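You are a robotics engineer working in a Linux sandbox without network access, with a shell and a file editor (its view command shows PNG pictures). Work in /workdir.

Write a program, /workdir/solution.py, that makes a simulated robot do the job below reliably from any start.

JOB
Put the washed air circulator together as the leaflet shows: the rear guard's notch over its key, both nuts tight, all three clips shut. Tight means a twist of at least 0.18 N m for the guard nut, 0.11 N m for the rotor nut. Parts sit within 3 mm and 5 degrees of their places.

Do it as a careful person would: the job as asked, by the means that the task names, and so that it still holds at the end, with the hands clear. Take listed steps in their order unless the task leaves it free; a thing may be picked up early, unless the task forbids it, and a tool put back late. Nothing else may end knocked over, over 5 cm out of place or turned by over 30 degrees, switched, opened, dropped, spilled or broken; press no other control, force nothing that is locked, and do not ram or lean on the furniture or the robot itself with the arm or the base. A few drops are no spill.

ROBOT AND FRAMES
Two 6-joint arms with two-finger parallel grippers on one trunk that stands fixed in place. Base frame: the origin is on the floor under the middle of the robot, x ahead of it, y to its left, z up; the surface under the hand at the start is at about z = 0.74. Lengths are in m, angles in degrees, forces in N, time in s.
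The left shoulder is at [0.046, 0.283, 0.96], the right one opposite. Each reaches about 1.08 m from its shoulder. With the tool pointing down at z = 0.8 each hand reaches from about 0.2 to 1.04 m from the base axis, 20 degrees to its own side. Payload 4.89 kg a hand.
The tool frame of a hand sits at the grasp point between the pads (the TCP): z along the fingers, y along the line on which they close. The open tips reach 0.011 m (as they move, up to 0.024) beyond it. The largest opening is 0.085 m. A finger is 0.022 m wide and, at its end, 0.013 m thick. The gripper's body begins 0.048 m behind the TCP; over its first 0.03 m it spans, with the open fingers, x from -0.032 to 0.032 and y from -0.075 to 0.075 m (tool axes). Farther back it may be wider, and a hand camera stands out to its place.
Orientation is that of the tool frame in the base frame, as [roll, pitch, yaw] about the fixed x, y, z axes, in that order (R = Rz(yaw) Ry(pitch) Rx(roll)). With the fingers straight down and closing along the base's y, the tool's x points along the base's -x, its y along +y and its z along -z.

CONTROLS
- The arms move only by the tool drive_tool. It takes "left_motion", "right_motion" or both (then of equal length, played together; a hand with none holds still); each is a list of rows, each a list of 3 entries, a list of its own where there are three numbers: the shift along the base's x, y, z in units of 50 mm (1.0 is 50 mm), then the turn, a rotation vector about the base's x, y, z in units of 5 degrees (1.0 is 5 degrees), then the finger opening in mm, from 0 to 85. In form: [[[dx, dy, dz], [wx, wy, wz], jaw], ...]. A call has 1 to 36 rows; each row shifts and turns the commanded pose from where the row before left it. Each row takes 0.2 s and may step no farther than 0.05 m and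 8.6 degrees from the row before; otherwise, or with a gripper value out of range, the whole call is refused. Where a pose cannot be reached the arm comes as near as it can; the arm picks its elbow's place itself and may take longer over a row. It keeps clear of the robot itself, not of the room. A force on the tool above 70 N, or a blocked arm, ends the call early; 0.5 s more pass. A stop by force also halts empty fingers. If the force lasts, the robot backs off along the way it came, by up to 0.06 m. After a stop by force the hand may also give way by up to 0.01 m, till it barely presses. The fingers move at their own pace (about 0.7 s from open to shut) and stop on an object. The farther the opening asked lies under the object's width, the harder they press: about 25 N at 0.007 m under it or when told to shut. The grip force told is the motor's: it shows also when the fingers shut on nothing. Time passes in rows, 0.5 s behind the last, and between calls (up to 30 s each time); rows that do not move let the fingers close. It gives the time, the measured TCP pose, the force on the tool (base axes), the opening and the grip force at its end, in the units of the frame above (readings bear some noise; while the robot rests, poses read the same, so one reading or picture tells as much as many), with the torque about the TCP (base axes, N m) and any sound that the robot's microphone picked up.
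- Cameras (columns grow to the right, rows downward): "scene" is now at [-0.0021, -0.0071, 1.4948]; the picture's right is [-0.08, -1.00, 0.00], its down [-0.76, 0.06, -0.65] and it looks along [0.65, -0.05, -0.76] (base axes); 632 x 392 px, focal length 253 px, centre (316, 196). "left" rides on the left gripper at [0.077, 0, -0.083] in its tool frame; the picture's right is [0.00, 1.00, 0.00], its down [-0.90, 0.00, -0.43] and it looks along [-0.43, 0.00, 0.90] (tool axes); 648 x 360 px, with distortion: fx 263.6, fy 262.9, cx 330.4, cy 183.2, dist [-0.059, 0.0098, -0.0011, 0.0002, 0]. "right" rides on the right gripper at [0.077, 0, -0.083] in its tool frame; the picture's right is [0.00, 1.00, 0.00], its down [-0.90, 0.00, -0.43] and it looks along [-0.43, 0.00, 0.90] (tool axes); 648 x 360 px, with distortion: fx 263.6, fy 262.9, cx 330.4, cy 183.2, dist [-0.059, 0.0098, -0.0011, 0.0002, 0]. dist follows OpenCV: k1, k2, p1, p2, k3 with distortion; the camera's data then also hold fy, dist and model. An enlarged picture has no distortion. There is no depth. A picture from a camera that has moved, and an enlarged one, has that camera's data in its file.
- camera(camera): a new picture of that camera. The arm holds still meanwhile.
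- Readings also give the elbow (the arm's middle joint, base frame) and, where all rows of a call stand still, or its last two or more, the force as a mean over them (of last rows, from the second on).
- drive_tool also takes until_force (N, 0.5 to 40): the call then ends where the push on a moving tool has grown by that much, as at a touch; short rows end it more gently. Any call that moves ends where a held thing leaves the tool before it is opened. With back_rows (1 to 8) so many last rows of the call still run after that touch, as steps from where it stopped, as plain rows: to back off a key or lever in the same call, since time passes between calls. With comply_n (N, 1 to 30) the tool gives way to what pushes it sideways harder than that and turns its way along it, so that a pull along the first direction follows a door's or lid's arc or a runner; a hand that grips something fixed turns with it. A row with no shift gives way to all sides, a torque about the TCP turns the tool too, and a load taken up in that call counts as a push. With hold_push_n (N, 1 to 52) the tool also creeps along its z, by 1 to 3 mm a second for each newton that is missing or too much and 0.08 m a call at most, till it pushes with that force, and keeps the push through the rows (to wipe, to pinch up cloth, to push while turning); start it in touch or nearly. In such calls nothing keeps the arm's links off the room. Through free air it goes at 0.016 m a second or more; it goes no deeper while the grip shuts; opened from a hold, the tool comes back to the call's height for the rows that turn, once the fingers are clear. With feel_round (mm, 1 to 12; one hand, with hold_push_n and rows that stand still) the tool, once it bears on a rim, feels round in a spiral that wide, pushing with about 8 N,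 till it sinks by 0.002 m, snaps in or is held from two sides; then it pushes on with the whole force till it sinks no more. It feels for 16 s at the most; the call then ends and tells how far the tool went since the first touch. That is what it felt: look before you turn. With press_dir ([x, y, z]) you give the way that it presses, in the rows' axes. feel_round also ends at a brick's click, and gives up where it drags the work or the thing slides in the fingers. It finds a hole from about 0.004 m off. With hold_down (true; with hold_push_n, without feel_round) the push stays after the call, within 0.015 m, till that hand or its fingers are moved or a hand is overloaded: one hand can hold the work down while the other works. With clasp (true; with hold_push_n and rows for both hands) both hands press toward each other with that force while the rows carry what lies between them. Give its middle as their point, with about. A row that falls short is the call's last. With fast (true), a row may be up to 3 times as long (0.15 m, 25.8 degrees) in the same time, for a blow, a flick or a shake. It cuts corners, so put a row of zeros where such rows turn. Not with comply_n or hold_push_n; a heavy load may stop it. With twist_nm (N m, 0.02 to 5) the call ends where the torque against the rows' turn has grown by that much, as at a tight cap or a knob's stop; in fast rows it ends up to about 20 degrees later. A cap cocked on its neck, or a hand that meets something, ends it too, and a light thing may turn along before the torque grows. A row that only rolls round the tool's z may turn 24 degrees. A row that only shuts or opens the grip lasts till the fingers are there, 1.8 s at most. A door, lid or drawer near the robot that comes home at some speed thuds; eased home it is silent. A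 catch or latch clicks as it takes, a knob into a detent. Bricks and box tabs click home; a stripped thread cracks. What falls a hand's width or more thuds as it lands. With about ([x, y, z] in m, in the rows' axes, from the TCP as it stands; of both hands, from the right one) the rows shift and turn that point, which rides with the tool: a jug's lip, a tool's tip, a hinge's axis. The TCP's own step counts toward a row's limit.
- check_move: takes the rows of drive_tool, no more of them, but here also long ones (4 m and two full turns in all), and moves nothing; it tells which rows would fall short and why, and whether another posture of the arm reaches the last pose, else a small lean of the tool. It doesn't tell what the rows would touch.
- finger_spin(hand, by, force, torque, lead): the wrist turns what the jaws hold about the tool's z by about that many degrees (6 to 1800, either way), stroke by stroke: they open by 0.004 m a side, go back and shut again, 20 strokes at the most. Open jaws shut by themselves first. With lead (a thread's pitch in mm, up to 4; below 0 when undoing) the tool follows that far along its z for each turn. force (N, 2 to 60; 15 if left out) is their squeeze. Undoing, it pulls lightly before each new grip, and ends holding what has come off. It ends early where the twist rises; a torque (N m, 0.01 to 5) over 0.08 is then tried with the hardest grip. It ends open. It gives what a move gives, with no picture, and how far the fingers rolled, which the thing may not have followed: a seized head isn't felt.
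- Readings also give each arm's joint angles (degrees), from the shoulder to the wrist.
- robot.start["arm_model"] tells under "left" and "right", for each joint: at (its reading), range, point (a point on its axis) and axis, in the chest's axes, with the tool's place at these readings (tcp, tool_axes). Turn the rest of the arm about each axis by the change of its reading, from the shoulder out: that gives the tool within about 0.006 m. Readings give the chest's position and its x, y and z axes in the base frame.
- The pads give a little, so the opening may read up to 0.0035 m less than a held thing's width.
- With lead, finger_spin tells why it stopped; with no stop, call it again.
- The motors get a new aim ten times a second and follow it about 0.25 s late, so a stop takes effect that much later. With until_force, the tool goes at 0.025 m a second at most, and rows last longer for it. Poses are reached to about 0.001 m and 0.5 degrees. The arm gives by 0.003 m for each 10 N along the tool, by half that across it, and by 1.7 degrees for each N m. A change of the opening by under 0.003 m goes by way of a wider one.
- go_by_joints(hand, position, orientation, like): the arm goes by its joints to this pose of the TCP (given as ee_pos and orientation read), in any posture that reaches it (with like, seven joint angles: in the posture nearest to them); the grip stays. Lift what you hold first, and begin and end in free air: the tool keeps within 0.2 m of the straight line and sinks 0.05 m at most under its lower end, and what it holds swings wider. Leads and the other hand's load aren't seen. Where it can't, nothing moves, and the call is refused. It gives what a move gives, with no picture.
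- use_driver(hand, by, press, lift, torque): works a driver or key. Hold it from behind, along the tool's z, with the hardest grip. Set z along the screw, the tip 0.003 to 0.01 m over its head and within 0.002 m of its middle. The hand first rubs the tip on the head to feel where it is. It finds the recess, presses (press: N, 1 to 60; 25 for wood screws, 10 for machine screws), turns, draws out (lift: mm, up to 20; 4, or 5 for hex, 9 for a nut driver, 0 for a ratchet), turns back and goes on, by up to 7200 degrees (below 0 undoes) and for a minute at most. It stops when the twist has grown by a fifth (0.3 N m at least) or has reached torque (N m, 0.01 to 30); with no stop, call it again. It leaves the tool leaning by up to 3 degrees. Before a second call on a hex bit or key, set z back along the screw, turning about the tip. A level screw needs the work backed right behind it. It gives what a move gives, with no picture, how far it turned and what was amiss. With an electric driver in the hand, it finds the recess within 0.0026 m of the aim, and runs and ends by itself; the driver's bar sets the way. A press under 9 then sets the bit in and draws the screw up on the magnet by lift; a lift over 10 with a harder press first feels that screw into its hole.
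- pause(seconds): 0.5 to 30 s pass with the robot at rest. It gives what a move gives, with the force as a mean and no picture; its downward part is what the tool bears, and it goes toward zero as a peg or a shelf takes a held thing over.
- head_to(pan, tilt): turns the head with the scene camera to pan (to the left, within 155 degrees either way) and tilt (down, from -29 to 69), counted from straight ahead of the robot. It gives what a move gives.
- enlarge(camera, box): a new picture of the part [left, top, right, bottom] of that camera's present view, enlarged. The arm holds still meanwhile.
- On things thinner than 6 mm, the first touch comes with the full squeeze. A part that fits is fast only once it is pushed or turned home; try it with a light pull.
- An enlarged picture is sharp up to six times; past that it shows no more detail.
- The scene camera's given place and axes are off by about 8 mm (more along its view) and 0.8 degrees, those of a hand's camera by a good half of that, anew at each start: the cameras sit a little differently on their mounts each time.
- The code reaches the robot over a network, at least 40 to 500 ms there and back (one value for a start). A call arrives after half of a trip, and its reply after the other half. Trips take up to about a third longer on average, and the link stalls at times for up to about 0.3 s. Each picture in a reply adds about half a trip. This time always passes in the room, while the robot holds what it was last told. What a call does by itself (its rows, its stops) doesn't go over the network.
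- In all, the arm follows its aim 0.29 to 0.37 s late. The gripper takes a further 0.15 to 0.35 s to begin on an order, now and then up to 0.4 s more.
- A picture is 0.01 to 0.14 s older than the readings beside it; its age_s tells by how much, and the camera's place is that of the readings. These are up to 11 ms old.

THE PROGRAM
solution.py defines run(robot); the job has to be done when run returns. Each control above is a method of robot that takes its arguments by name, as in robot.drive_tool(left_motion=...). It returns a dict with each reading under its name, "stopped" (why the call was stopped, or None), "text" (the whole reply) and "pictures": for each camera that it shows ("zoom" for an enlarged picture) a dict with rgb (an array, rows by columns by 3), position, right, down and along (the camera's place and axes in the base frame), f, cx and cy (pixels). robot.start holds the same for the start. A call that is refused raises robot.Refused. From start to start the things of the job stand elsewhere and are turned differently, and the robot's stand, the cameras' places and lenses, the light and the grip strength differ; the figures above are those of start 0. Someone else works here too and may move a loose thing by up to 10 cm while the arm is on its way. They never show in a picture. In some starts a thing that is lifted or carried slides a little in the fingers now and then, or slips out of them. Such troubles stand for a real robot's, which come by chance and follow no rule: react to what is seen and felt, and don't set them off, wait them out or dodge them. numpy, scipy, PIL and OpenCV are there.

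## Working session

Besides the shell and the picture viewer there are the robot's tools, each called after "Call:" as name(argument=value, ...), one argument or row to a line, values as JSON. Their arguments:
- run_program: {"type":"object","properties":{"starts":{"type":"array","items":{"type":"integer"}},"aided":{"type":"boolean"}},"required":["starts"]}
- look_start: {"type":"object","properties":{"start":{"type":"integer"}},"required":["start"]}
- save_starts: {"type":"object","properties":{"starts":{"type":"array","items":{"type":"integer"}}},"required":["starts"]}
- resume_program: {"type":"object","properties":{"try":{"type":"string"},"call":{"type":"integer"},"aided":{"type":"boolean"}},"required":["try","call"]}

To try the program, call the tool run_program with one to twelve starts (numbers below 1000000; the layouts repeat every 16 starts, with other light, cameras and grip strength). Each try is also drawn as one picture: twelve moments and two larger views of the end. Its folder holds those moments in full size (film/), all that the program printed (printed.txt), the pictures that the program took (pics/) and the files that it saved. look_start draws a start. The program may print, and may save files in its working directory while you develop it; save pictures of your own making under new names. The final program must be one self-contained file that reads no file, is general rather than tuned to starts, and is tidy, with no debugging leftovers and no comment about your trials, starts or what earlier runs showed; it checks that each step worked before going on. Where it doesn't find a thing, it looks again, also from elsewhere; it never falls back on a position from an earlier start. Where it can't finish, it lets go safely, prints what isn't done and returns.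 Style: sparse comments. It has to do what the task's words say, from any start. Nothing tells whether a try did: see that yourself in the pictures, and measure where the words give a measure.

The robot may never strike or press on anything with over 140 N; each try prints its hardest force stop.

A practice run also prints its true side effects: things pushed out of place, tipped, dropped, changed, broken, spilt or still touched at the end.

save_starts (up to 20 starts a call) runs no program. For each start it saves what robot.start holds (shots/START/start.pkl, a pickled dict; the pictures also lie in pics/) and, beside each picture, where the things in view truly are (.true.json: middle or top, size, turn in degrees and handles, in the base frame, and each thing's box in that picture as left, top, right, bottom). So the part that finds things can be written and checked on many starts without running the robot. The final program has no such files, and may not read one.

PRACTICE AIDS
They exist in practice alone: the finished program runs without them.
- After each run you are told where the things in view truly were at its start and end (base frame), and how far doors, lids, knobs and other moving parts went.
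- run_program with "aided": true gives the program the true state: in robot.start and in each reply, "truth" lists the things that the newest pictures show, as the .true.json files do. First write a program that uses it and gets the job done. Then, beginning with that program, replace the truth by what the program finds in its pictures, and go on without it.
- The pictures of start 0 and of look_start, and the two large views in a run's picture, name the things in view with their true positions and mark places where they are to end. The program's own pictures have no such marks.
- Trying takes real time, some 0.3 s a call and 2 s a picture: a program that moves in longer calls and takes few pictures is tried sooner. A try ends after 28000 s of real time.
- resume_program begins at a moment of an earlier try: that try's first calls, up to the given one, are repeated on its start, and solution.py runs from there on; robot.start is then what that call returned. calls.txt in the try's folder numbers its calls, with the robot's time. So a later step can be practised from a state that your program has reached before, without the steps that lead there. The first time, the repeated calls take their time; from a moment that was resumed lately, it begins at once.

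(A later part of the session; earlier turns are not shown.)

```bash
cd /workdir; cat runs/067_start1855/printed.txt; ls runs/067_start1855/pics | wc -l; grep -n "" runs/067_start1855/calls.txt | sed -n '270,660p' | cut -c1-200 | head -150
```

```text
Looking again, because the left arm was stopped: stopped in row 14 (left hand): the held thing left the tool; the commanded pose is now the measured one.
The guard nut is tightened to 0.47 N m.
The rotor nut is tightened to 0.28 N m.
Looking again, because the fingers did not close on the front guard.
Looking again, because the left arm was stopped: stopped in row 10 (left hand): the held thing left the tool; the commanded pose is now the measured one.
Looking again, because the front guard was not found.
Looking again, because the front guard was not found.
Looking again, because the front guard was not found.
Looking again, because the front guard was not found.
Stopped, because the front guard was not found. Not done: front guard on, clips shut.
486
270:270 880.0 s drive_tool
271:271 881.1 s pause
272:272 882.2 s pause
273:273 883.4 s drive_tool
274:274 884.5 s pause
275:275 885.7 s pause
276:276 886.9 s drive_tool
277:277 888.0 s pause
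278:278 889.1 s pause
279:279 890.3 s drive_tool
280:280 891.5 s pause
281:281 892.6 s pause
282:282 894.0 s drive_tool
283:283 895.8 s drive_tool
284:284 895.9 s enlarge
285:285 898.0 s drive_tool
286:286 898.1 s enlarge
287:287 903.2 s drive_tool
288:288 903.3 s enlarge
289:289 904.5 s drive_tool
290:290 907.7 s drive_tool
291:291 909.5 s drive_tool
292:292 910.9 s drive_tool
293:293 912.7 s drive_tool
294:294 916.1 s drive_tool
295:295 916.2 s enlarge
296:296 919.8 s drive_tool
297:297 920.0 s enlarge
298:298 922.1 s drive_tool
299:299 922.2 s enlarge
300:300 924.2 s drive_tool
301:301 924.3 s camera
302:302 927.0 s drive_tool
303:303 927.1 s enlarge
304:304 930.7 s drive_tool
305:305 930.8 s enlarge
306:306 933.3 s drive_tool
307:307 933.4 s enlarge
308:308 937.9 s drive_tool
309:309 938.0 s enlarge
310:310 942.7 s drive_tool
311:311 942.9 s enlarge
312:312 947.6 s drive_tool
313:313 947.7 s enlarge
314:314 952.4 s drive_tool
315:315 952.5 s enlarge
316:316 959.7 s drive_tool
317:317 959.9 s enlarge
318:318 961.1 s drive_tool
319:319 964.3 s drive_tool
320:320 966.6 s drive_tool
321:321 968.5 s drive_tool
322:322 968.6 s enlarge
323:323 972.8 s drive_tool
324:324 972.9 s enlarge
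325:325 975.8 s drive_tool
326:326 977.4 s drive_tool
327:327 979.2 s drive_tool
328:328 981.0 s drive_tool
329:329 985.4 s drive_tool
330:330 985.5 s enlarge
331:331 988.6 s drive_tool
332:332 988.7 s enlarge
333:333 991.5 s drive_tool
334:334 991.6 s enlarge
335:335 993.5 s drive_tool
336:336 993.6 s camera
337:337 997.8 s drive_tool
338:338 997.9 s enlarge
339:339 1004.8 s drive_tool
340:340 1004.9 s enlarge
341:341 1007.9 s drive_tool
342:342 1008.0 s camera
343:343 1015.5 s drive_tool
344:344 1015.7 s camera
345:345 1022.4 s drive_tool
346:346 1022.6 s camera
347:347 1028.5 s drive_tool
348:348 1028.6 s camera
349:349 1034.2 s drive_tool
350:350 1034.3 s camera
351:351 1039.5 s drive_tool
352:352 1039.6 s enlarge
353:353 1043.9 s drive_tool
354:354 1044.1 s enlarge
355:355 1059.4 s drive_tool
356:356 1060.4 s drive_tool
357:357 1065.7 s drive_tool
358:358 1066.9 s drive_tool
359:359 1067.0 s enlarge
360:360 1071.5 s drive_tool
361:361 1071.7 s enlarge
362:362 1078.0 s drive_tool
363:363 1078.1 s enlarge
364:364 1082.6 s drive_tool
365:365 1082.7 s enlarge
366:366 1091.2 s drive_tool
367:367 1094.3 s drive_tool
368:368 1094.4 s enlarge
369:369 1098.9 s drive_tool
370:370 1099.0 s enlarge
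371:371 1102.9 s drive_tool
372:372 1103.1 s enlarge
373:373 1107.0 s drive_tool
374:374 1107.1 s enlarge
375:375 1111.0 s drive_tool
376:376 1111.1 s enlarge
377:377 1121.3 s drive_tool
378:378 1125.3 s drive_tool
379:379 1125.5 s enlarge
380:380 1130.0 s drive_tool
381:381 1130.1 s enlarge
382:382 1134.4 s drive_tool
383:383 1134.5 s enlarge
384:384 1139.4 s drive_tool
385:385 1139.5 s enlarge
386:386 1143.8 s drive_tool
387:387 1144.0 s enlarge
388:388 1155.8 s drive_tool
389:389 1158.1 s drive_tool
390:390 1158.2 s camera
391:391 1160.5 s drive_tool
392:392 1160.6 s camera
393:393 1162.9 s drive_tool
394:394 1163.0 s camera
395:395 1165.3 s drive_tool
396:396 1165.5 s camera
397:397 1167.8 s drive_tool
398:398 1167.9 s camera
399:399 1170.2 s drive_tool
400:400 1170.3 s camera
401:401 1173.9 s drive_tool
402:402 1178.3 s drive_tool
403:403 1178.5 s enlarge
404:404 1182.7 s drive_tool
405:405 1182.8 s enlarge
406:406 1192.4 s drive_tool
407:407 1194.4 s drive_tool
408:408 1194.6 s enlarge
409:409 1199.1 s drive_tool
410:410 1199.2 s enlarge
411:411 1203.5 s drive_tool
412:412 1203.6 s enlarge
413:413 1207.5 s drive_tool
414:414 1207.6 s enlarge
415:415 1212.0 s drive_tool
416:416 1212.1 s enlarge
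417:417 1223.6 s drive_tool
418:418 1224.9 s drive_tool
419:419 1225.0 s enlarge
```

View /workdir/runs/067_start1855/film.png

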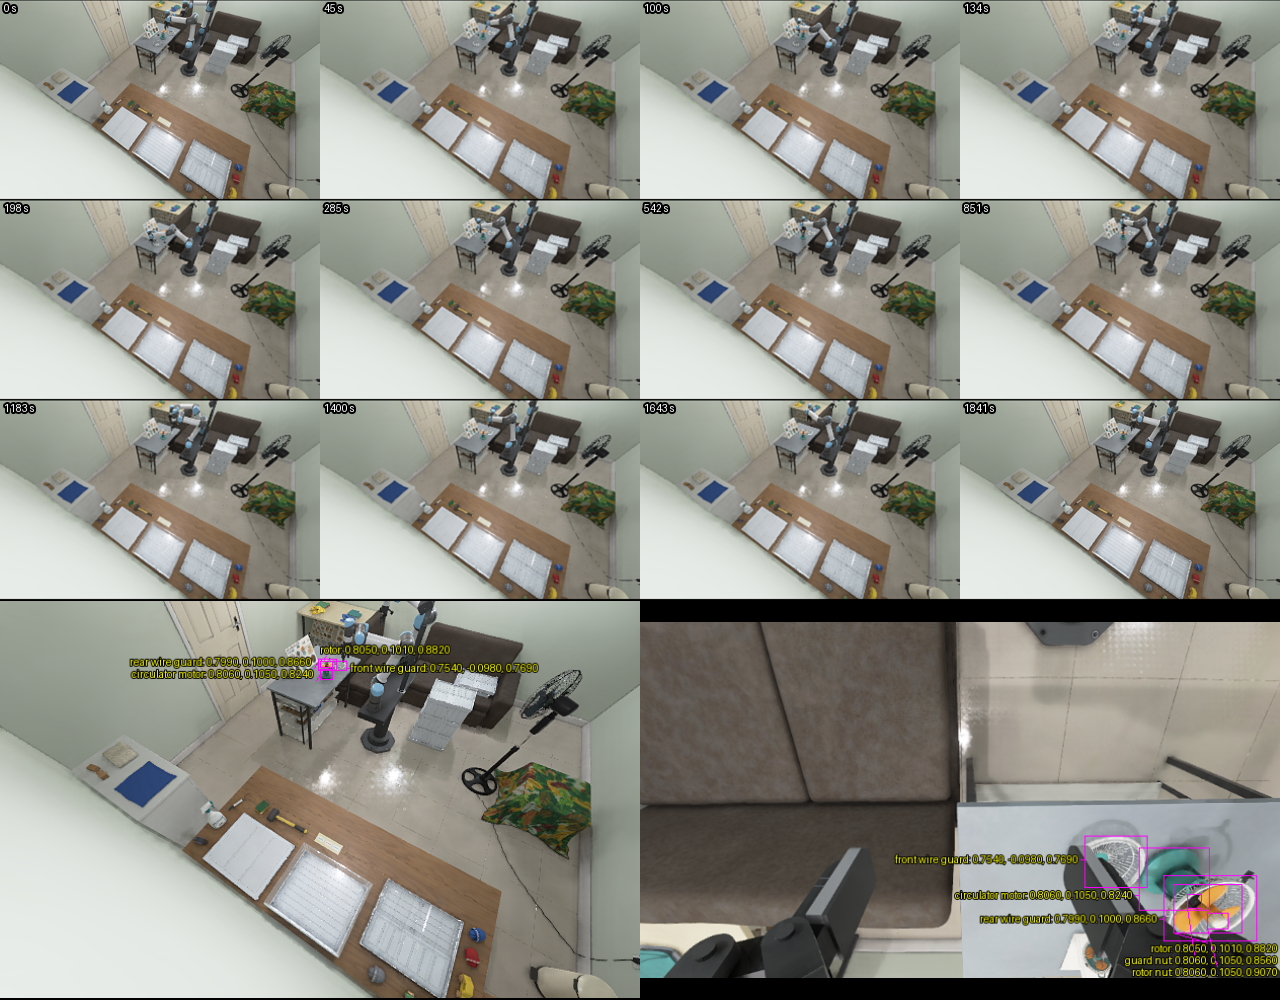

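```bash
cd /workdir; ls -la src; cat build.py; wc -l src/*
```

```text
total 104
drwxr-xr-x  2 agent agent  4096 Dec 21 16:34 .
drwxr-xr-x 16 agent agent  4096 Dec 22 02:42 ..
-rw-r--r--  1 agent agent  2190 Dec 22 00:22 a_base.py
-rw-r--r--  1 agent agent 16296 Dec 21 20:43 b_vision.py
-rw-r--r--  1 agent agent 15348 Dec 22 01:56 c_arm.py
-rw-r--r--  1 agent agent 21153 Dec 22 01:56 d_parts.py
-rw-r--r--  1 agent agent 35344 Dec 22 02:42 e_job.py
import sys,glob,base64,re,pickle
src='\n\n'.join(open(f).read().rstrip('\n')+'\n' for f in sorted(glob.glob('src/[a-z]_*.py')))
if len(sys.argv)>1:
    res=None;rand=None;flip=[];tq=0;push=[];drops=[];last=None
    for a in sys.argv[2:]:
        if a.endswith('.pkl'):res=base64.b64encode(open(a,'rb').read()).decode();print('resume call',pickle.load(open(a,'rb'))['n'])
        elif a.startswith('rand='):rand=(a[5:].replace('_',' ').split(','),99)
        elif a.startswith('flip='):flip=a[5:].split(',')
        elif a=='tq':tq=1
        elif ':' in a:push.append((a.split(':')[0],eval(a.split(':')[1])))
        elif '@' in a:drops.append(tuple(map(float,a.split('@'))))
        else:last=int(a)
    names=[n for n in re.findall(r'    def (\w+)\(self',src[src.index('class Job'):]) if n not in('__init__','use','at_fan','watcher','grip_poses','grip_cost','seat_pose','steps','clip_path','glance','circle','outlooks','shift_fan','retreat','easiest_turn','gauge_fan','check_hold','persist','mark','centre_fan','look_at','effort','inspect_fan','make_room','approach','pick','place','check_fan','let_go','mount','ease_on','tighten','shut_clips','inspect','hover','view_clips','clip_swing','is_astray','can_take','half_turn','landing','plan_slide') and not n.startswith('_')]
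    src+=f'\n_RESUME={res!r};_LAST={last};_DROPS={drops};_RAND={rand};_PUSH={push};_TQ={tq};_FLIP={flip};_WRAP={names!r}\n'+open('dev/spy.py').read()
open('solution.py','w').write(src)
compile(src,'solution.py','exec')
   92 src/a_base.py
  329 src/b_vision.py
  303 src/c_arm.py
  463 src/d_parts.py
  754 src/e_job.py
 1941 total
```

```bash
cd /workdir; cat mont.py; ls runs/067_start1855/pics | grep png | sed -n '60,140p' | tr '\n' ' '
```

```text
import sys
from PIL import Image, ImageDraw
out=sys.argv[1]; n=int(sys.argv[2]); fs=sys.argv[3:]
ims=[Image.open(f).convert('RGB') for f in fs]
w=max(i.width for i in ims);h=max(i.height for i in ims)
W=Image.new('RGB',(w*n,h*((len(ims)+n-1)//n)))
for k,i in enumerate(ims):
    ImageDraw.Draw(i).text((2,2),fs[k].split('/')[-1],fill=(255,255,0))
    W.paste(i,(w*(k%n),h*(k//n)))
W.save(out)
183_zoom.png 191_zoom.png 193_zoom.png 200_zoom.png 202_zoom.png 220_zoom.png 224_zoom.png 229_zoom.png 231_zoom.png 233_zoom.png 242_zoom.png 246_zoom.png 251_zoom.png 254_zoom.png 256_zoom.png 262_zoom.png 264_zoom.png 271_zoom.png 273_zoom.png 280_zoom.png 282_zoom.png 324_zoom.png 327_zoom.png 329_zoom.png 336_zoom.png 338_zoom.png 340_zoom.png 342_left.png 344_zoom.png 346_zoom.png 348_zoom.png 350_zoom.png 352_zoom.png 355_zoom.png 357_zoom.png 359_zoom.png 364_zoom.png 366_zoom.png 372_zoom.png 374_zoom.png 376_zoom.png 378_left.png 381_zoom.png 383_zoom.png 385_left.png 387_left.png 389_left.png 391_left.png 393_left.png 395_zoom.png 397_zoom.png 403_zoom.png 405_zoom.png 407_zoom.png 409_zoom.png 412_zoom.png 414_zoom.png 416_zoom.png 418_zoom.png 420_zoom.png 424_zoom.png 426_zoom.png 428_zoom.png 430_zoom.png 432_zoom.png 435_left.png 437_right.png 439_left.png 441_right.png 443_left.png 445_right.png 448_zoom.png 451_zoom.png 454_zoom.png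 456_zoom.png 458_zoom.png 460_zoom.png 462_zoom.png 465_zoom.png 467_zoom.png 469_zoom.png 
```

```bash
cd /workdir; cat src/a_base.py src/e_job.py | head -480
```

```text
"""Assembles the air circulator: rear guard, guard nut, rotor, rotor nut, front guard, clips."""
import contextlib
import itertools

import cv2
import numpy as np
from scipy import ndimage
from scipy.spatial import ConvexHull
from scipy.spatial.transform import Rotation

TABLE = 0.74
UP = np.array([0.0, 0.0, 1.0])
TOOL_DOWN = np.diag([-1.0, 1.0, -1.0])


class Trouble(Exception):
    """A step did not work."""


# ---------------------------------------------------------------- geometry

def turn(vector):
    return Rotation.from_rotvec(vector).as_matrix()


def spin(degrees):
    return turn(np.multiply.outer(np.radians(degrees), UP))


TURNS = spin(np.arange(0.0, 360.0, 5.0))


def radial(degrees):
    a = np.radians(degrees)
    return np.stack([np.cos(a), np.sin(a), np.zeros_like(a)], -1)


def bearing(v):
    return np.degrees(np.arctan2(v[..., 1], v[..., 0]))


def wrap(degrees, period=360.0):
    return (degrees + period / 2) % period - period / 2


def norm(v):
    return np.linalg.norm(v, axis=-1)


def unit(v):
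    return v / np.maximum(norm(v), 1e-9)[..., None]


def dot(a, b):
    return (a * b).sum(-1)


def grid(*axes):
    return np.array(list(itertools.product(*axes)), float).T


def tool_axes(yaw, lean=0.0, toward=0.0):
    """Fingers down and turned by yaw, then tipped by lean so that they point toward a bearing."""
    yaw, lean, toward = np.broadcast_arrays(yaw, lean, toward)
    return turn(np.radians(lean)[..., None] * radial(toward - 90.0)) @ spin(yaw) @ TOOL_DOWN


def tipping(axis):
    """Rotation vector that takes the vertical to this axis."""
    side = np.cross(UP, axis)
    return unit(side) * np.arctan2(norm(side), axis[2])


def angle_between(a, b):
    return np.degrees(np.arccos(np.clip(((a * b).sum((-1, -2)) - 1) / 2, -1, 1)))


def tilt_of(axes):
    return np.degrees(np.arccos(np.clip(axes[2, 2], -1, 1)))


def yaw_of(axes):
    return bearing((turn(-tipping(axes[:, 2])) @ axes)[:, 0])


def on_table(p):
    return np.append(p[:2], TABLE)


def fingertip(gap):
    """How far the fingertips reach beyond the TCP at this opening."""
    return np.interp(gap, [0.028, 0.044, 0.065, 0.085], [0.0237, 0.022, 0.018, 0.011])
# ---------------------------------------------------------------- the job

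STATIONS = [(0.48, 0.25, 1.25, 0), (0.64, 0.16, 1.25, 10), (0.74, 0.3, 1.22, 10)]
AROUND = [dict(yaws=[0]), dict(yaws=[-100]), dict(yaws=[-30], leans=range(25, 56, 5), ways=[-60, -45, -30]),
          dict(yaws=[30], leans=range(25, 56, 5), ways=[60, 45, 30]), dict(yaws=[100])]
TABLE_PLAY = (0.015, 0.015, 0, 0, 0, 0)
FAN_PLAY = (0.004, 0.004, 0.012, 0, 0, 0)
STAND_OFF = 0.07
HOVER = 0.197
AWKWARD = 50.0
TRIES = 9


class Job:
    def __init__(self, robot):
        self.robot, self.room = robot, Room()
        self.arms = [Arm(robot, name, self.room) for name in ("left", "right")]
        self.motor, self.leaflet, self.hazard = Motor(), Leaflet(), Hazard()
        self.parts = [RearGuard(), GuardNut(), Rotor(), RotorNut(), FrontGuard()]
        self.rear, self.guard_nut, self.rotor, self.rotor_nut, self.front = self.parts
        self.room.things = [self.motor, self.leaflet, *self.parts, self.hazard]
        self.fan = [self.motor]
        self.unsafe_places = []

    def use(self, arm):
        for other in self.arms:
            if other is not arm:
                other.park()
        self.arm = arm
        return arm

    # ------------------------------------------------------------ finding and measuring

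    def survey(self):
        views = []
        for arm in self.arms:
            arm.park()
        for x, y, z, lean in STATIONS:
            for arm in self.arms:
                arm.travel([x, y * arm.side, z], tool_axes(0.0, lean, 0.0))
                views.append(arm.camera.shoot())
        return views

    def candidates(self, template, views, skip, count=3):
        """The likeliest places on the table for a template; known things other than those skipped hide the view."""
        hidden = [hull for other in self.room.placed([*skip, self.hazard]) for hull in other.hulls(0.003)]
        chart = Chart(views, hidden)
        peaks = chart.peaks(chart.score(template), count, max(0.04, skip[0].radius))
        return [p for score, p in peaks if score > 0.08]

    def stray_places(self, part, views):
        """The likeliest places, at any height, for a part that has fallen."""
        template = [patch for patch in part.template if patch[0] != "plain"]
        hidden, peaks, places = self.leaflet.hulls(0.003), [], []
        for level in TABLE + np.arange(0.0, 0.2, 0.012):
            chart = Chart(views, hidden, level=level, witnesses=2.5)
            peaks += chart.peaks(chart.score(template))
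        for score, p in sorted(peaks, key=lambda peak: -peak[0]):
            if score > 0.05 and all(norm(p - other) > 0.04 for other in places):
                places.append(p)
        return places[:3]

    def get_bearings(self):
        """Finds everything on the table and corrects both cameras' mounts."""
        views = [View(arm.camera, arm.camera.first) for arm in self.arms]
        for thing in self.room.things:
            thing.p, thing.R = None, np.eye(3)
        for arm in self.arms:
            arm.move([*arm.p[:2], max(arm.p[2], TABLE + 0.42)])
        views += self.survey()
        self.find_motor(views)
        for arm in self.arms:
            self.calibrate(arm)
        if not self.leaflet.locate(views):
            raise Trouble("the leaflet was not found")
        self.leaflet.home = self.leaflet.p
        for part in (self.front, self.rotor, self.rear, self.guard_nut, self.rotor_nut):
            part.p = next(iter(self.candidates(part.template, views, [part], 1)), None)
        for part in self.parts:
            self.find(part, views)
            part.home = part.first_seen = part.p
        self.room.mark_table([self.motor.p, *(part.p for part in self.parts), *self.leaflet.hulls()[0]])

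    def find_motor(self, views):
        """Also takes the table's colour round the motor as each camera's grey, and finds the leaflet roughly."""
        own = [[view for view in views if view.camera is arm.camera] for arm in self.arms]
        for arm, seen in zip(self.arms, own):
            arm.camera.grey = np.median([view.rgb for view in seen], (0, 1, 2)).astype(np.float32)
        places = self.candidates(self.motor.template, views, [self.motor], 1)
        if not places:
            raise Trouble("the motor was not found")
        self.motor.p = places[0]
        for arm, seen in zip(self.arms, own):
            arm.camera.grey = table_colour(seen, self.motor.p)
        for view in views:
            view.layers.clear()
        if not self.leaflet.locate(views):
            raise Trouble("the leaflet was not found")

    def circle(self, arm, target, depth):
        """Takes the arm's camera round a point, and stops at each place."""
        self.use(arm)
        for options in AROUND:
            cost, p, R = arm.sight(target, np.array([0.0, 0.0, depth]), **options)
            if np.isfinite(cost):
                arm.travel(p, R, jaw=85)
                yield arm.camera

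    def calibrate(self, arm):
        """Measures the bare motor, its key and the camera's mount from several sides."""
        motor = self.motor
        views = [camera.enlarge(motor.outline(0.012)) for camera in self.circle(arm, motor.p + 0.125 * UP, 0.12)]
        if len(views) < 3:
            raise Trouble("the motor cannot be seen from enough sides")
        p, _, shares, fix = fit(views, motor.edges[:2], motor.p, motor.R, reach=0.016, calibrate=True)
        if shares.min() < 0.5:
            raise Trouble("the motor is not where it was")
        arm.camera.fix = fix
        motor.p = fit(views, motor.edges, p, motor.R, reach=0.002)[0]
        if not motor.find_key(views):
            raise Trouble("the motor's key was not found")

    def at_fan(self, part):
        return part.p[2] > TABLE + 0.08

    def is_astray(self, part):
        """Whether the part lies askew, or on something away from the shaft."""
        return tilt_of(part.R) > 8 or part.p[2] > TABLE + 0.006 and norm((part.p - self.motor.p)[:2]) > 0.015

    def glance(self, part, swing=15.0):
        """Measures a part from where the hand is."""
        view = self.arm.camera.enlarge(part.outline(0.016))
        if self.at_fan(part):
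            return part.gauge(view, FAN_PLAY, part.fan_doubt, swing=swing)
        return part.gauge(view, TABLE_PLAY, ON_TABLE, swing=swing)

    def look_at(self, target, spot):
        """Brings the camera that suits best to where the target is at this spot of its tool frame."""
        choices = [(arm, *arm.sight(target, spot)) for arm in self.arms]
        arm, cost, p, R = min(choices, key=lambda choice: choice[1] + 10 * (choice[0] is not self.arm))
        if np.isfinite(cost):
            self.use(arm).travel(p, R, jaw=85)
        return np.isfinite(cost)

    def inspect(self, part):
        middle = part.p + part.height / 2 * UP
        spots = (part.spot + [0, 0, back] for back in (0, 0.09, 0.18, 0.27))
        seen = any(itertools.islice((self.glance(part, 180.0) for spot in spots if self.look_at(middle, spot)), 2))
        if seen and self.at_fan(part) and self.is_astray(part):
            return self.inspect_stray(part)
        return seen

    def inspect_stray(self, part):
        """Measures a part that may lie askew from several sides."""
        middle = part.p + part.height / 2 * UP
        depth = max(part.spot[2] + 0.04, 0.0 if self.hazard.p is None else TABLE + 0.32 - middle[2])
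        if not self.look_at(middle, np.array([0.0, 0.0, depth])):
            return False
        found = part.seek([camera.enlarge(part.outline(0.025)) for camera in self.circle(self.arm, middle, depth)])
        if not self.at_fan(part) and not self.is_astray(part):
            part.p, part.R = on_table(part.p), spin(part.yaw)
        return found

    def outlooks(self, near):
        """Sets of pictures: from over a place, from round it, then of the whole table."""
        if near is not None:
            near = on_table(near)
            if self.look_at(near, np.array([0.0, 0.0, 0.36])):
                yield [self.arm.camera.shoot()]
            yield [camera.shoot() for camera in self.circle(self.arm, near, 0.3)]
        yield self.survey()

    def find(self, part, views=None):
        near = part.p
        if near is not None and (self.inspect(part) or tilt_of(part.R) > 8 and self.inspect_stray(part)):
            return
        part.p = None
        for views in itertools.chain([views] if views else [], self.outlooks(near)):
            for p in self.candidates(part.template, views, [part]):
                part.p, part.R = p, np.eye(3)
                if self.inspect(part):
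                    return
            for p in self.stray_places(part, views) if len(views) > 2 else ():
                part.p, part.R = p, np.eye(3)
                if self.inspect_stray(part):
                    return
            part.p = None
        raise Trouble(f"the {part.name} was not found")

    def mark(self):
        """The piece by which the fan is measured."""
        return next(thing for thing in (self.front, self.rear, self.motor) if thing in self.fan)

    def centre_fan(self, p):
        for thing in self.fan:
            thing.p = np.append(p[:2], thing.p[2])

    def gauge_fan(self, hidden=(), swing=15.0):
        """Measures the fan from where the hand is; gives the picture, or None if the fan is not there."""
        mark = self.mark()
        view = self.arm.camera.enlarge((self.rear if mark is self.front else mark).outline(0.016)).hide(hidden)
        if not mark.gauge(view, TABLE_PLAY, ON_TABLE, swing=swing):
            return None
        self.centre_fan(mark.p)
        if mark is self.front:
            self.rear.follow_clips(view, swing)
        return view

    def inspect_fan(self, swing=15.0):
        mark = self.mark()
        spot = mark.spot if mark is self.motor else self.rear.spot
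        return self.gauge_fan(swing=swing) if self.look_at(self.motor.p + 0.13 * UP, spot) else None

    def find_fan(self):
        bare = self.mark() is self.motor
        template = self.motor.template if bare else self.rear.on_motor
        before = self.motor.p
        searches = (self.candidates(template, views, self.fan) for views in self.outlooks(before))
        for p in itertools.chain([before], itertools.chain.from_iterable(searches)):
            self.centre_fan(p)
            if self.inspect_fan(60.0):
                break
            self.centre_fan(before)
        else:
            return False
        if bare:
            with contextlib.suppress(Trouble):
                self.calibrate(self.arm)
        return not bare or self.motor.knows_key()

    def check_fan(self):
        """Measures the fan past the side of the load."""
        arm, target = self.arm, self.motor.p + 0.13 * UP
        middle, aside = arm.load.in_hand[0][1], max(0.16, 1.5 * arm.load.radius + 0.05)
        spots = [np.array([0.0, y, 0.19]) for y in (middle - aside, middle + aside) if abs(y) < 0.21]
        for cost, p, R in sorted((arm.sight(target, spot) for spot in spots), key=lambda c: c[0]):
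            if np.isfinite(cost):
                arm.travel(p, R)
                if self.gauge_fan(arm.load.hulls(0.004)):
                    break
        else:
            raise Trouble("the fan is not seen where it was")
        if self.mark() is self.motor and not self.motor.knows_key():
            raise Trouble("the motor has moved and its key may have turned")

    def check_hold(self):
        """Measures how the load sits in the fingers."""
        arm, part = self.arm, self.arm.load
        if not arm.holds():
            raise Trouble(f"the {part.name} has left the fingers")
        closing = unit(arm.R[:, 1] * [1, 1, 0])
        frame = np.c_[np.cross(closing, UP), closing, UP]
        pinch = arm.p + (fingertip(arm.gap) - 0.008) * arm.R[:, 2]
        if part.gauge(arm.camera.enlarge(part.outline()), part.hold_play, part.hold_doubt, frame, pinch):
            arm.take(part)

    # ------------------------------------------------------------ picking up and setting down

    def grip_poses(self, part, p, R):
        """Tool poses for each of the part's grips (rows) at each turn that it allows (columns)."""
        own_p, own_R, _ = part.grips()
        axes = R @ part.turns
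        return p + np.einsum("tij,gj->gti", axes, own_p), axes[None] @ own_R[:, None]

    def grip_cost(self, arm, p, R, jaw, touching):
        options = dict(gap=jaw / 1000, touching=touching, with_load=False)
        cost = arm.cost(p, R, **options) + 0.3 * arm.cost(p - STAND_OFF * R[..., 2], R, **options)
        lowest = p[..., 2] - abs(R[..., 2, :]) @ [0.011, jaw / 2000 + 0.006, fingertip(jaw / 1000)]
        return np.where(lowest > TABLE + 0.001, cost, np.inf)

    def seat_pose(self, part):
        return self.motor.p + part.rest * UP, self.motor.R if part is self.rear else np.eye(3)

    def plan_grip(self, part, target, upright=False):
        """The cost, the arm and the grip that suit both picking the part up and setting it down at the target."""
        def costs(arm, p, R):
            touching = [part, self.rear, *self.fan] if p[2] > TABLE + 0.08 else [part]
            with part.imagined_at(p, R):
                return self.grip_cost(arm, *self.grip_poses(part, p, R), part.jaw, touching)

        dislike = part.grips()[2]
        dislike = np.where(upright & (dislike > 0), np.inf, dislike)
        axes = self.grip_poses(part, part.p, part.R)[1]
        shunned = sum(4 * np.maximum(35 - angle_between(axes, R), 0) for R in part.blocked)
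        choices = []
        for arm in self.arms:
            cost = costs(arm, part.p, part.R) + shunned + (costs(arm, *target).min(1) + dislike)[:, None]
            choices.append((cost.min() + 5 * (arm is not self.arm), arm, np.unravel_index(cost.argmin(), cost.shape)))
        return min(choices, key=lambda choice: choice[0])

    def can_take(self, part, target):
        return np.isfinite(self.plan_grip(part, target)[0])

    def approach(self, part, target, upright=False):
        """Brings the open fingers round the part, after a look from just above it."""
        for _ in range(3):
            cost, arm, index = self.plan_grip(part, target, upright)
            if not np.isfinite(cost):
                raise Trouble(f"the {part.name} is out of reach")
            planned, R = (pose[index] for pose in self.grip_poses(part, part.p, part.R))
            self.use(arm).travel(planned - STAND_OFF * R[:, 2], R, jaw=part.jaw)
            if not self.glance(part):
                raise Trouble(f"the {part.name} is not where it was")
            p, R = (pose[index] for pose in self.grip_poses(part, part.p, part.R))
            if norm(p - planned) < 0.004:
                break
        arm.move(p - 0.045 * R[:, 2], R)
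        if not arm.move(p, R, step=0.004, until_force=3) and norm(arm.p - p) > 0.003:
            part.blocked.append(R)
            raise Trouble(f"the hand met something at the {part.name}")
        return arm

    def pick(self, part, target):
        arm = self.approach(part, target)
        arm.grip(0)
        if abs(arm.gap - part.width) > 0.004:
            raise Trouble(f"the fingers did not close on the {part.name}")
        arm.take(part)
        part.gripped_with = arm.R
        if not self.at_fan(part) and not self.is_astray(part):
            part.home = part.p
        if not (self.hover() if self.at_fan(part) else arm.lift(0.03)):
            raise Trouble(f"the {part.name} did not lift")
        self.check_hold()

    def hover(self):
        """Takes the load straight up off the fan."""
        arm = self.arm
        rise = max(TABLE + HOVER - arm.load.outline(0.0)[:, 2].min(), 0.005)
        return arm.move(arm.p + rise * UP, step=0.005, until_force=8)

    def retreat(self):
        arm = self.arm
        arm.move(arm.p - STAND_OFF * arm.R[:, 2], step=0.02)

    def let_go(self):
        arm = self.arm
        jaw = arm.load.jaw
        arm.leave()
        arm.grip(jaw)
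        self.retreat()

    def easiest_turn(self, p, axes, touching, change=0.0):
        """Of these turns of the load, the arm's easiest, if possible so far from the present one; None if none goes."""
        arm, part = self.arm, self.arm.load
        q, R = arm.holding(p, axes)
        swing = angle_between(R, arm.R)
        cost = self.grip_cost(arm, q, R, part.jaw, touching) + 0.3 * arm.cost(q + 0.03 * UP, R, 0, touching=touching)
        cost = cost + 0.03 * swing + 0.5 * np.maximum(change - swing, 0)
        return axes[cost.argmin()] if np.isfinite(cost.min()) else None

    def landing(self, place, R):
        """The load's pose for setting it down. If it has swung far in the fingers, the hand keeps its first lean."""
        part = self.arm.load
        p, R = place, self.easiest_turn(place, R @ TURNS, [part])
        if R is None:
            p, R = part.standing(place, part.gripped_with @ part.in_hand[1])
            R = self.easiest_turn(p + 0.015 * UP, TURNS @ R, [part])
        if R is None:
            self.unsafe_places.append(place)
            raise Trouble(f"the {part.name} cannot be set down")
        return p, R

    def set_down(self, place, R):
        """Sets the load down on the table; at a new place it lets go only after a touch."""
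        arm, part = self.arm, self.arm.load
        for _ in range(3):
            p, turned = self.landing(place, R)
            arm.travel(*arm.holding(p + 0.03 * UP, turned))
            self.check_hold()
            if part.R[:, 2] @ turned[:, 2] > np.cos(np.radians(4)):
                break
        if arm.move(arm.p + p - 0.005 * UP - part.p, step=0.003, until_force=3) and place is not part.home:
            self.unsafe_places.append(place)
            raise Trouble(f"no table was felt under the {part.name}")
        self.let_go()
        part.p, part.R = p, turned

    # ------------------------------------------------------------ making room

    def effort(self, part):
        """What it will cost to mount the part from where it lies, once the rear guard is on."""
        with self.rear.imagined_at(*self.seat_pose(self.rear)):
            return self.plan_grip(part, self.seat_pose(part))[0]

    def free_place(self, part):
        """A bare spot of the table from which the part is easy to mount."""
```

```bash
cd /workdir; sed -n '388,760p' src/e_job.py
```

```text
        """A bare spot of the table from which the part is easy to mount."""
        chart = Chart(self.survey(), cell=0.01)
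        bare = chart.score([("plain", disc(0, part.radius + 0.04, 0.0), 0, 0.95)])[::4, ::4] > 0.99
        places = np.c_[chart.xy[::4, ::4][bare], np.full(bare.sum(), TABLE)]
        room = self.room.clearance(places[:, None] + 0.01 * UP, part.radius, [part], table=False)
        for unsafe in self.unsafe_places:
            room[norm(places - unsafe) < 0.1] = 0
        stretch = np.min([abs(norm(places - arm.base) - 0.65) for arm in self.arms], 0)
        rank = norm(places - self.motor.p) + 2 * stretch - 3 * np.minimum(room, 0.12)
        for place in places[np.argsort(np.where(room > 0.03, rank, np.inf))[:min(12, (room > 0.03).sum())]]:
            with part.imagined_at(place, spin(part.yaw)):
                if self.effort(part) < 0.6 * AWKWARD:
                    return part.p, part.R
        raise Trouble(f"there is no free place for the {part.name}")

    def move_leaflet(self, goal):
        leaflet = self.leaflet
        for _ in range(3):
            if norm(goal - leaflet.p) < 0.012:
                return
            points, axes = leaflet.grips()
            costs = np.array([self.grip_cost(arm, points, axes, 60, [leaflet]) for arm in self.arms])
            if not np.isfinite(costs.min()):
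                break
            side, flip = np.unravel_index(costs.argmin(), costs.shape)
            arm, p, R = self.use(self.arms[side]), points[flip], axes[flip]
            arm.travel(p - STAND_OFF * R[:, 2], R, jaw=60)
            if arm.move(p, R, step=0.004, until_force=2):
                arm.grip(0)
                there = p + goal - leaflet.p
                if 0.0015 < arm.gap < 0.007 and arm.move(p + 0.007 * UP, R, step=0.002):
                    arm.move(there + 0.007 * UP, R, step=0.004, until_force=8)
                    arm.move([*arm.p[:2], p[2]], R, step=0.002)
                    leaflet.p = leaflet.p + (arm.p - p) * [1, 1, 0]
                arm.grip(60)
            self.retreat()
            leaflet.locate(self.survey())
        if norm(goal - leaflet.p) >= 0.012:
            raise Trouble("the leaflet could not be moved")

    def plan_slide(self, part, way):
        """The arm, its pose and the shift that draw a part this way under the closed fingertips; None if none do."""
        lengths = np.arange(0.01, min(0.12, norm(part.first_seen - part.p) + 0.02), 0.01)
        centres = part.p + 0.01 * UP + lengths[:, None, None] * way
        free = self.room.clearance(centres, part.radius, [part], table=False) > 0.003
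        free &= self.room.overhang(centres[:, 0]) < max(self.room.overhang(part.p), 0.025)
        shift = 0.01 * np.cumprod(free).sum() * way
        if norm(shift) < 0.019:
            return None
        roll, lean, toward = grid(range(0, 360, 45), (40, 55, 63, 70), part.yaw + np.arange(0, 360, 15))
        flats = (part.flats @ part.R.T)[:, None]
        R = np.tile(tool_axes(toward + roll, lean, toward), (len(flats), 1, 1, 1))
        lowest_edge = np.clip(-4 * R[..., 2, :], -1, 1) * [0.011, 0.009, 0] + [0, 0, fingertip(0.0)]
        p = part.p + flats - dot(R, lowest_edge[..., None, :])
        costs = np.array([sum(self.grip_cost(arm, p + t * shift, R, 0, [part]) for t in (0, 0.5, 1))
                          for arm in self.arms])
        askance = norm(flats[..., :2]) + dot(flats, radial(toward))
        costs += 50 * abs(R[..., 2, 1]) + 5 * abs(lean - 55) + 1e5 * askance * (part is self.front) - 1500 * flats @ way
        side, *index = np.unravel_index(costs.argmin(), costs.shape)
        return (self.arms[side], p[tuple(index)], R[tuple(index)], shift) if np.isfinite(costs.min()) else None

    def slide_back(self, part):
        """Draws a part that no grip reaches toward its first place; False if it can't."""
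        ways = radial(bearing(part.first_seen - part.p) + np.array([0.0, 35.0, -35.0, 70.0, -70.0, 110.0, -110.0]))
        plan = None if self.is_astray(part) else next(filter(None, (self.plan_slide(part, way) for way in ways)), None)
        if not plan:
            return False
        arm, p, R, shift = plan
        self.use(arm).travel(p - STAND_OFF * R[:, 2], R, jaw=0)
        arm.move(p + 0.008 * UP, R, step=0.01, until_force=3)
        if not arm.move(p - 0.007 * UP, R, step=0.002, until_force=2):
            arm.slide(shift)
            part.p = part.p + shift
        arm.move(arm.p + 0.012 * UP)
        self.retreat()
        self.find(part)
        return True

    def half_turn(self, part, place):
        """The wrist can turn a nut over only by way of its side; this is the best such pose."""
        def effort(pose):
            first = self.plan_grip(part, pose)[0]
            with part.imagined_at(*pose):
                return first + self.plan_grip(part, (place, np.eye(3)))[0]

        return min((part.standing(place, R @ turn([0.0, np.pi / 2, 0.0])) for R in TURNS[::9]), key=effort)

    def bring_near(self, part):
        """Takes a part to a better place; the leaflet stands aside meanwhile if it is in the arm's way."""
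        leaflet, target = self.leaflet, self.free_place(part)
        if part.is_small and tilt_of(part.R) > 45 and not self.can_take(part, target):
            target = self.half_turn(part, target[0])
        aside = leaflet.home + 0.078 * leaflet.R[:, 1]
        for _ in range(3):
            if self.can_take(part, target):
                break
            with leaflet.imagined_at(aside, leaflet.R):
                helps = self.can_take(part, target)
            if helps or not self.slide_back(part) and leaflet.distance(part.p) < 0.25:
                self.move_leaflet(aside)
        self.pick(part, target)
        self.set_down(*target)
        self.find(part)

    def set_upright(self, part):
        for _ in range(3):
            if self.is_astray(part):
                self.bring_near(part)

    def make_room(self, part):
        if self.effort(part) > AWKWARD:
            self.bring_near(part)
        self.move_leaflet(self.leaflet.home)

    # ------------------------------------------------------------ mounting

    def lower(self, part, R):
        """Lowers the load onto the fan; True once it rests where it should."""
        arm = self.arm

        def pose(height, twist=0.0):
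            return arm.holding(self.motor.p + height * UP, R @ spin(twist))

        def seated():
            return part.p[2] - TABLE < part.rest + 0.002 and tilt_of(part.R) < 3

        arm.travel(*pose(HOVER))
        self.check_hold()
        arm.move(*pose(max(part.entry, SHAFT_TOP) + 0.008), step=0.004)
        if part.entry < SHAFT_TOP:
            if not arm.move(*pose(part.entry + 0.008), step=0.004, until_force=3):
                return False
            self.check_hold()
        arm.move(*pose(part.entry + 0.004), step=0.002)
        if part is self.rear:
            self.ease_on(*pose(part.rest))
            self.check_hold()
            if not seated() and part.p[2] - TABLE < part.rest + 0.004:
                # The plate rests on the key: a small turn each way lets the notch drop over it.
                for twist in (4.0, -4.0, 0.0):
                    arm.move(*pose(part.rest - 0.0005, twist), step=0.002, until_force=2)
                self.check_hold()
            return seated()
        arm.move(*pose(part.rest - 0.002), step=0.002, until_force=3)
        if arm.holds() and not seated():
            arm.feel_in()
            arm.move(arm.p - (part.p[2] - TABLE - part.rest + 0.002) * UP, step=0.002, until_force=3)
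        return arm.holds() and seated()

    def ease_on(self, p, R):
        """Goes down to this pose and gives way to the side that the load is pushed to."""
        arm = self.arm
        free = arm.feel()
        for _ in range(6):
            if arm.move(p, R, step=0.002, until_force=2):
                return
            push = (arm.feel() - free) * [1, 1, 0]
            if norm(push) > 0.7:
                p = p + 0.0007 * unit(push)
                arm.move([*p[:2], arm.p[2] + 0.0005], R)

    def place(self, part):
        for attempt in range(4):
            self.check_fan()
            seat, R = self.seat_pose(part)
            if part is not self.rear:
                R = self.easiest_turn(seat, TURNS, self.fan, 25.0 * attempt)
            if R is None:
                raise Trouble(f"the {part.name} sits too crooked in the fingers")
            if self.lower(part, R):
                self.let_go()
                return
            self.hover()
            self.check_hold()
        raise Trouble(f"the {part.name} does not go on")

    def sits(self, part):
        """Whether the part, as last measured, is at its place on the fan."""
        p, R = self.seat_pose(part)
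        off = part.p - p
        turned = abs(wrap(part.yaw - yaw_of(R))) if part is self.rear else 0.0
        return norm(off[:2]) < 0.007 and off[2] < 0.0025 and tilt_of(part.R) < 3 and turned < 3

    def mount(self, part):
        if not self.sits(part):
            if part is self.front and not self.at_fan(part):
                self.open_clips()
            if not self.can_take(part, self.seat_pose(part)):
                self.bring_near(part)
            self.pick(part, self.seat_pose(part))
            self.place(part)
            if not (self.glance(part) and self.sits(part)):
                raise Trouble(f"the {part.name} is not seen at its place")
        if part is self.guard_nut and part.p[2] - TABLE < part.rest - 0.0025:
            self.bring_near(part)
            part.overturn()
            self.set_upright(part)
            raise Trouble("the guard nut slid over its thread and had to be turned over")
        self.fan.append(part)
        self.centre_fan(self.mark().p)
        part.R = spin(part.yaw)

    def spin_nut(self, nut, by):
        """Turns the nut and looks at it; gives whether it met resistance, and the twist that it then bore."""
        arm = self.approach(nut, (nut.p, nut.R), upright=True)
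        on_thread = nut.p[2] - TABLE < nut.rest - 0.002
        firm = arm.spin(by=by, lead=nut.pitch if by > 0 else -nut.pitch, torque=nut.twist + 0.035 if by > 0 else 0.4)
        twist = arm.wring(2 * nut.twist) if firm and on_thread and by > 0 else 0.0
        arm.grip(nut.jaw)
        self.retreat()
        if not self.glance(nut):
            raise Trouble(f"the {nut.name} is not seen on the fan")
        return firm, twist

    def tighten(self, nut):
        for _ in range(7):
            firm, twist = self.spin_nut(nut, 900)
            if firm and nut.p[2] - TABLE > nut.seat + 0.003:
                self.spin_nut(nut, -900)
            elif twist > 1.3 * nut.twist:
                print(f"The {nut.name} is tightened to {twist:.2f} N m.")
                return
        raise Trouble(f"the {nut.name} is not tight")

    # ------------------------------------------------------------ clips

    def view_clips(self):
        view = self.inspect_fan()
        if not view:
            raise Trouble("the fan is not where it was")
        return view

    def clip_swing(self, view, angle, expected):
        """How far a clip is swung up; where the one view doesn't show what is expected, more are taken."""
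        if abs(self.rear.clip_swing([view], angle) - expected) <= (0 if expected else 20):
            return expected
        around = self.circle(self.arm, self.motor.p + 0.14 * UP, 0.22)
        return self.rear.clip_swing([view] + [camera.enlarge(self.rear.outline(0.016)) for camera in around], angle)

    def clip_path(self, angle, swings, lean, flip):
        """Tool poses that take the clip at this angle of the rear guard through these swings about its hinge."""
        way = self.rear.yaw + angle
        R, out, a = tool_axes(way + flip, lean, way), radial(way), np.radians(swings)[:, None]
        tip = self.rear.p + 0.102 * out + 0.0315 * UP + 0.019 * (out * np.cos(a) + UP * np.sin(a))
        return tip - fingertip(0.016) * R[:, 2], np.tile(R, (len(a), 1, 1))

    def swing_clip(self, angle, start, end):
        choices = []
        for arm, lean, flip in itertools.product(self.arms, range(0, 31, 5), (0, 180)):
            p, R = self.clip_path(angle, np.linspace(start, end, 12), lean, flip)
            cost = self.grip_cost(arm, p, R, 32, self.fan).max() + 2 * lean + 5 * (arm is not self.arm)
            choices.append((cost, arm, p, R))
        cost, arm, p, R = min(choices, key=lambda choice: choice[0])
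        if not np.isfinite(cost):
            raise Trouble("a clip is out of reach")
        self.use(arm).travel(p[0] - STAND_OFF * R[0, :, 2], R[0], jaw=32)
        arm.move(p[0] - 0.04 * R[0, :, 2], R[0])
        if arm.move(p[0], R[0], step=0.003, until_force=3):
            arm.grip(14)
            arm.follow(p[1:], R[1:], settle=2)
            arm.grip(32)
        self.retreat()

    def open_clips(self):
        """Swings back any clip that would be in the front guard's way."""
        for _ in range(5):
            view = self.view_clips()
            swing, angle = max((self.clip_swing(view, angle, 0), angle) for angle in CLIP_TURNS)
            if swing < 50:
                return
            self.swing_clip(angle, swing, 5)
        raise Trouble("a clip is in the front guard's way")

    def shut_clips(self):
        for attempt in range(8):
            view = self.view_clips()
            for angle in np.roll(CLIP_TURNS, attempt):
                hooked = self.rear.is_hooked(view, angle)
                swing = self.clip_swing(view, angle, 90 if hooked else 0)
                if swing < 90 or not hooked:
                    self.swing_clip(angle, min(swing, 70), 88)
                    break
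            else:
                return
        raise Trouble("a clip is not shut")

    # ------------------------------------------------------------ the whole

    def empty_hand(self):
        arm, part = self.arm, self.arm.load
        if part:
            arm.drive(arm.still(4))
            off_shaft = norm((part.p - self.motor.p)[:2])
            if arm.holds() and (off_shaft > 0.03 or self.hover()):
                self.set_down(part.home, np.eye(3))
                return
            self.let_go()
            if self.at_fan(part) and not part.is_small and off_shaft < part.radius + 0.11:
                self.hazard.p = on_table(part.p)
            part.p = on_table(part.p) if off_shaft > 0.03 else self.seat_pose(part)[0]
            part.R = spin(part.yaw)
        elif arm.clearance(arm.p, arm.R) < 0.004:
            arm.grip(min(85.0, max(arm.jaw, 1000 * arm.gap + 16)))
            self.retreat()

    def recover(self, part):
        """Empties the hand, then finds the fan and the part again."""
        self.empty_hand()
        loose = part and part not in self.fan
        seen = loose and part.p is not None and self.at_fan(part) and self.inspect(part)
        fan_known = seen or self.find_fan()
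        if loose and not seen:
            self.find(part)
        self.hazard.p = None
        if loose and self.is_astray(part):
            self.set_upright(part)
            fan_known = self.find_fan()
        if not fan_known:
            raise Trouble("the fan was not found")

    def persist(self, step, part=None):
        troubles = []
        while True:
            try:
                if troubles and step != self.get_bearings:
                    self.recover(part)
                return step(part) if part else step()
            except (Trouble, self.robot.Refused) as trouble:
                troubles.append(str(trouble))
                if len(troubles) >= TRIES or troubles[-5:] == [str(trouble)] * 5:
                    raise
                print(f"Looking again, because {trouble}.")

    def steps(self):
        return [("finding the parts", self.get_bearings, None),
                *((f"{part.name} within reach", self.make_room, part) for part in self.parts[1:]),
                ("rear guard on", self.mount, self.rear),
                ("guard nut on", self.mount, self.guard_nut),
                ("guard nut tight", self.tighten, self.guard_nut),
                ("rotor on", self.mount, self.rotor),
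                ("rotor nut on", self.mount, self.rotor_nut),
                ("rotor nut tight", self.tighten, self.rotor_nut),
                ("front guard on", self.mount, self.front),
                ("clips shut", self.shut_clips, None)]

    def stand_clear(self):
        try:
            self.empty_hand()
            if self.leaflet.home is not None:
                self.move_leaflet(self.leaflet.home)
            for arm in self.arms:
                arm.park()
        except Exception as trouble:
            print(f"Clearing away is not done: {trouble}.")


def run(robot):
    job = Job(robot)
    steps = job.steps()
    try:
        while steps:
            job.persist(*steps[0][1:])
            steps.pop(0)
        print("The air circulator is assembled.")
    except Exception as trouble:
        print(f"Stopped, because {trouble}. Not done: {', '.join(step[0] for step in steps)}.")
    job.stand_clear()
```

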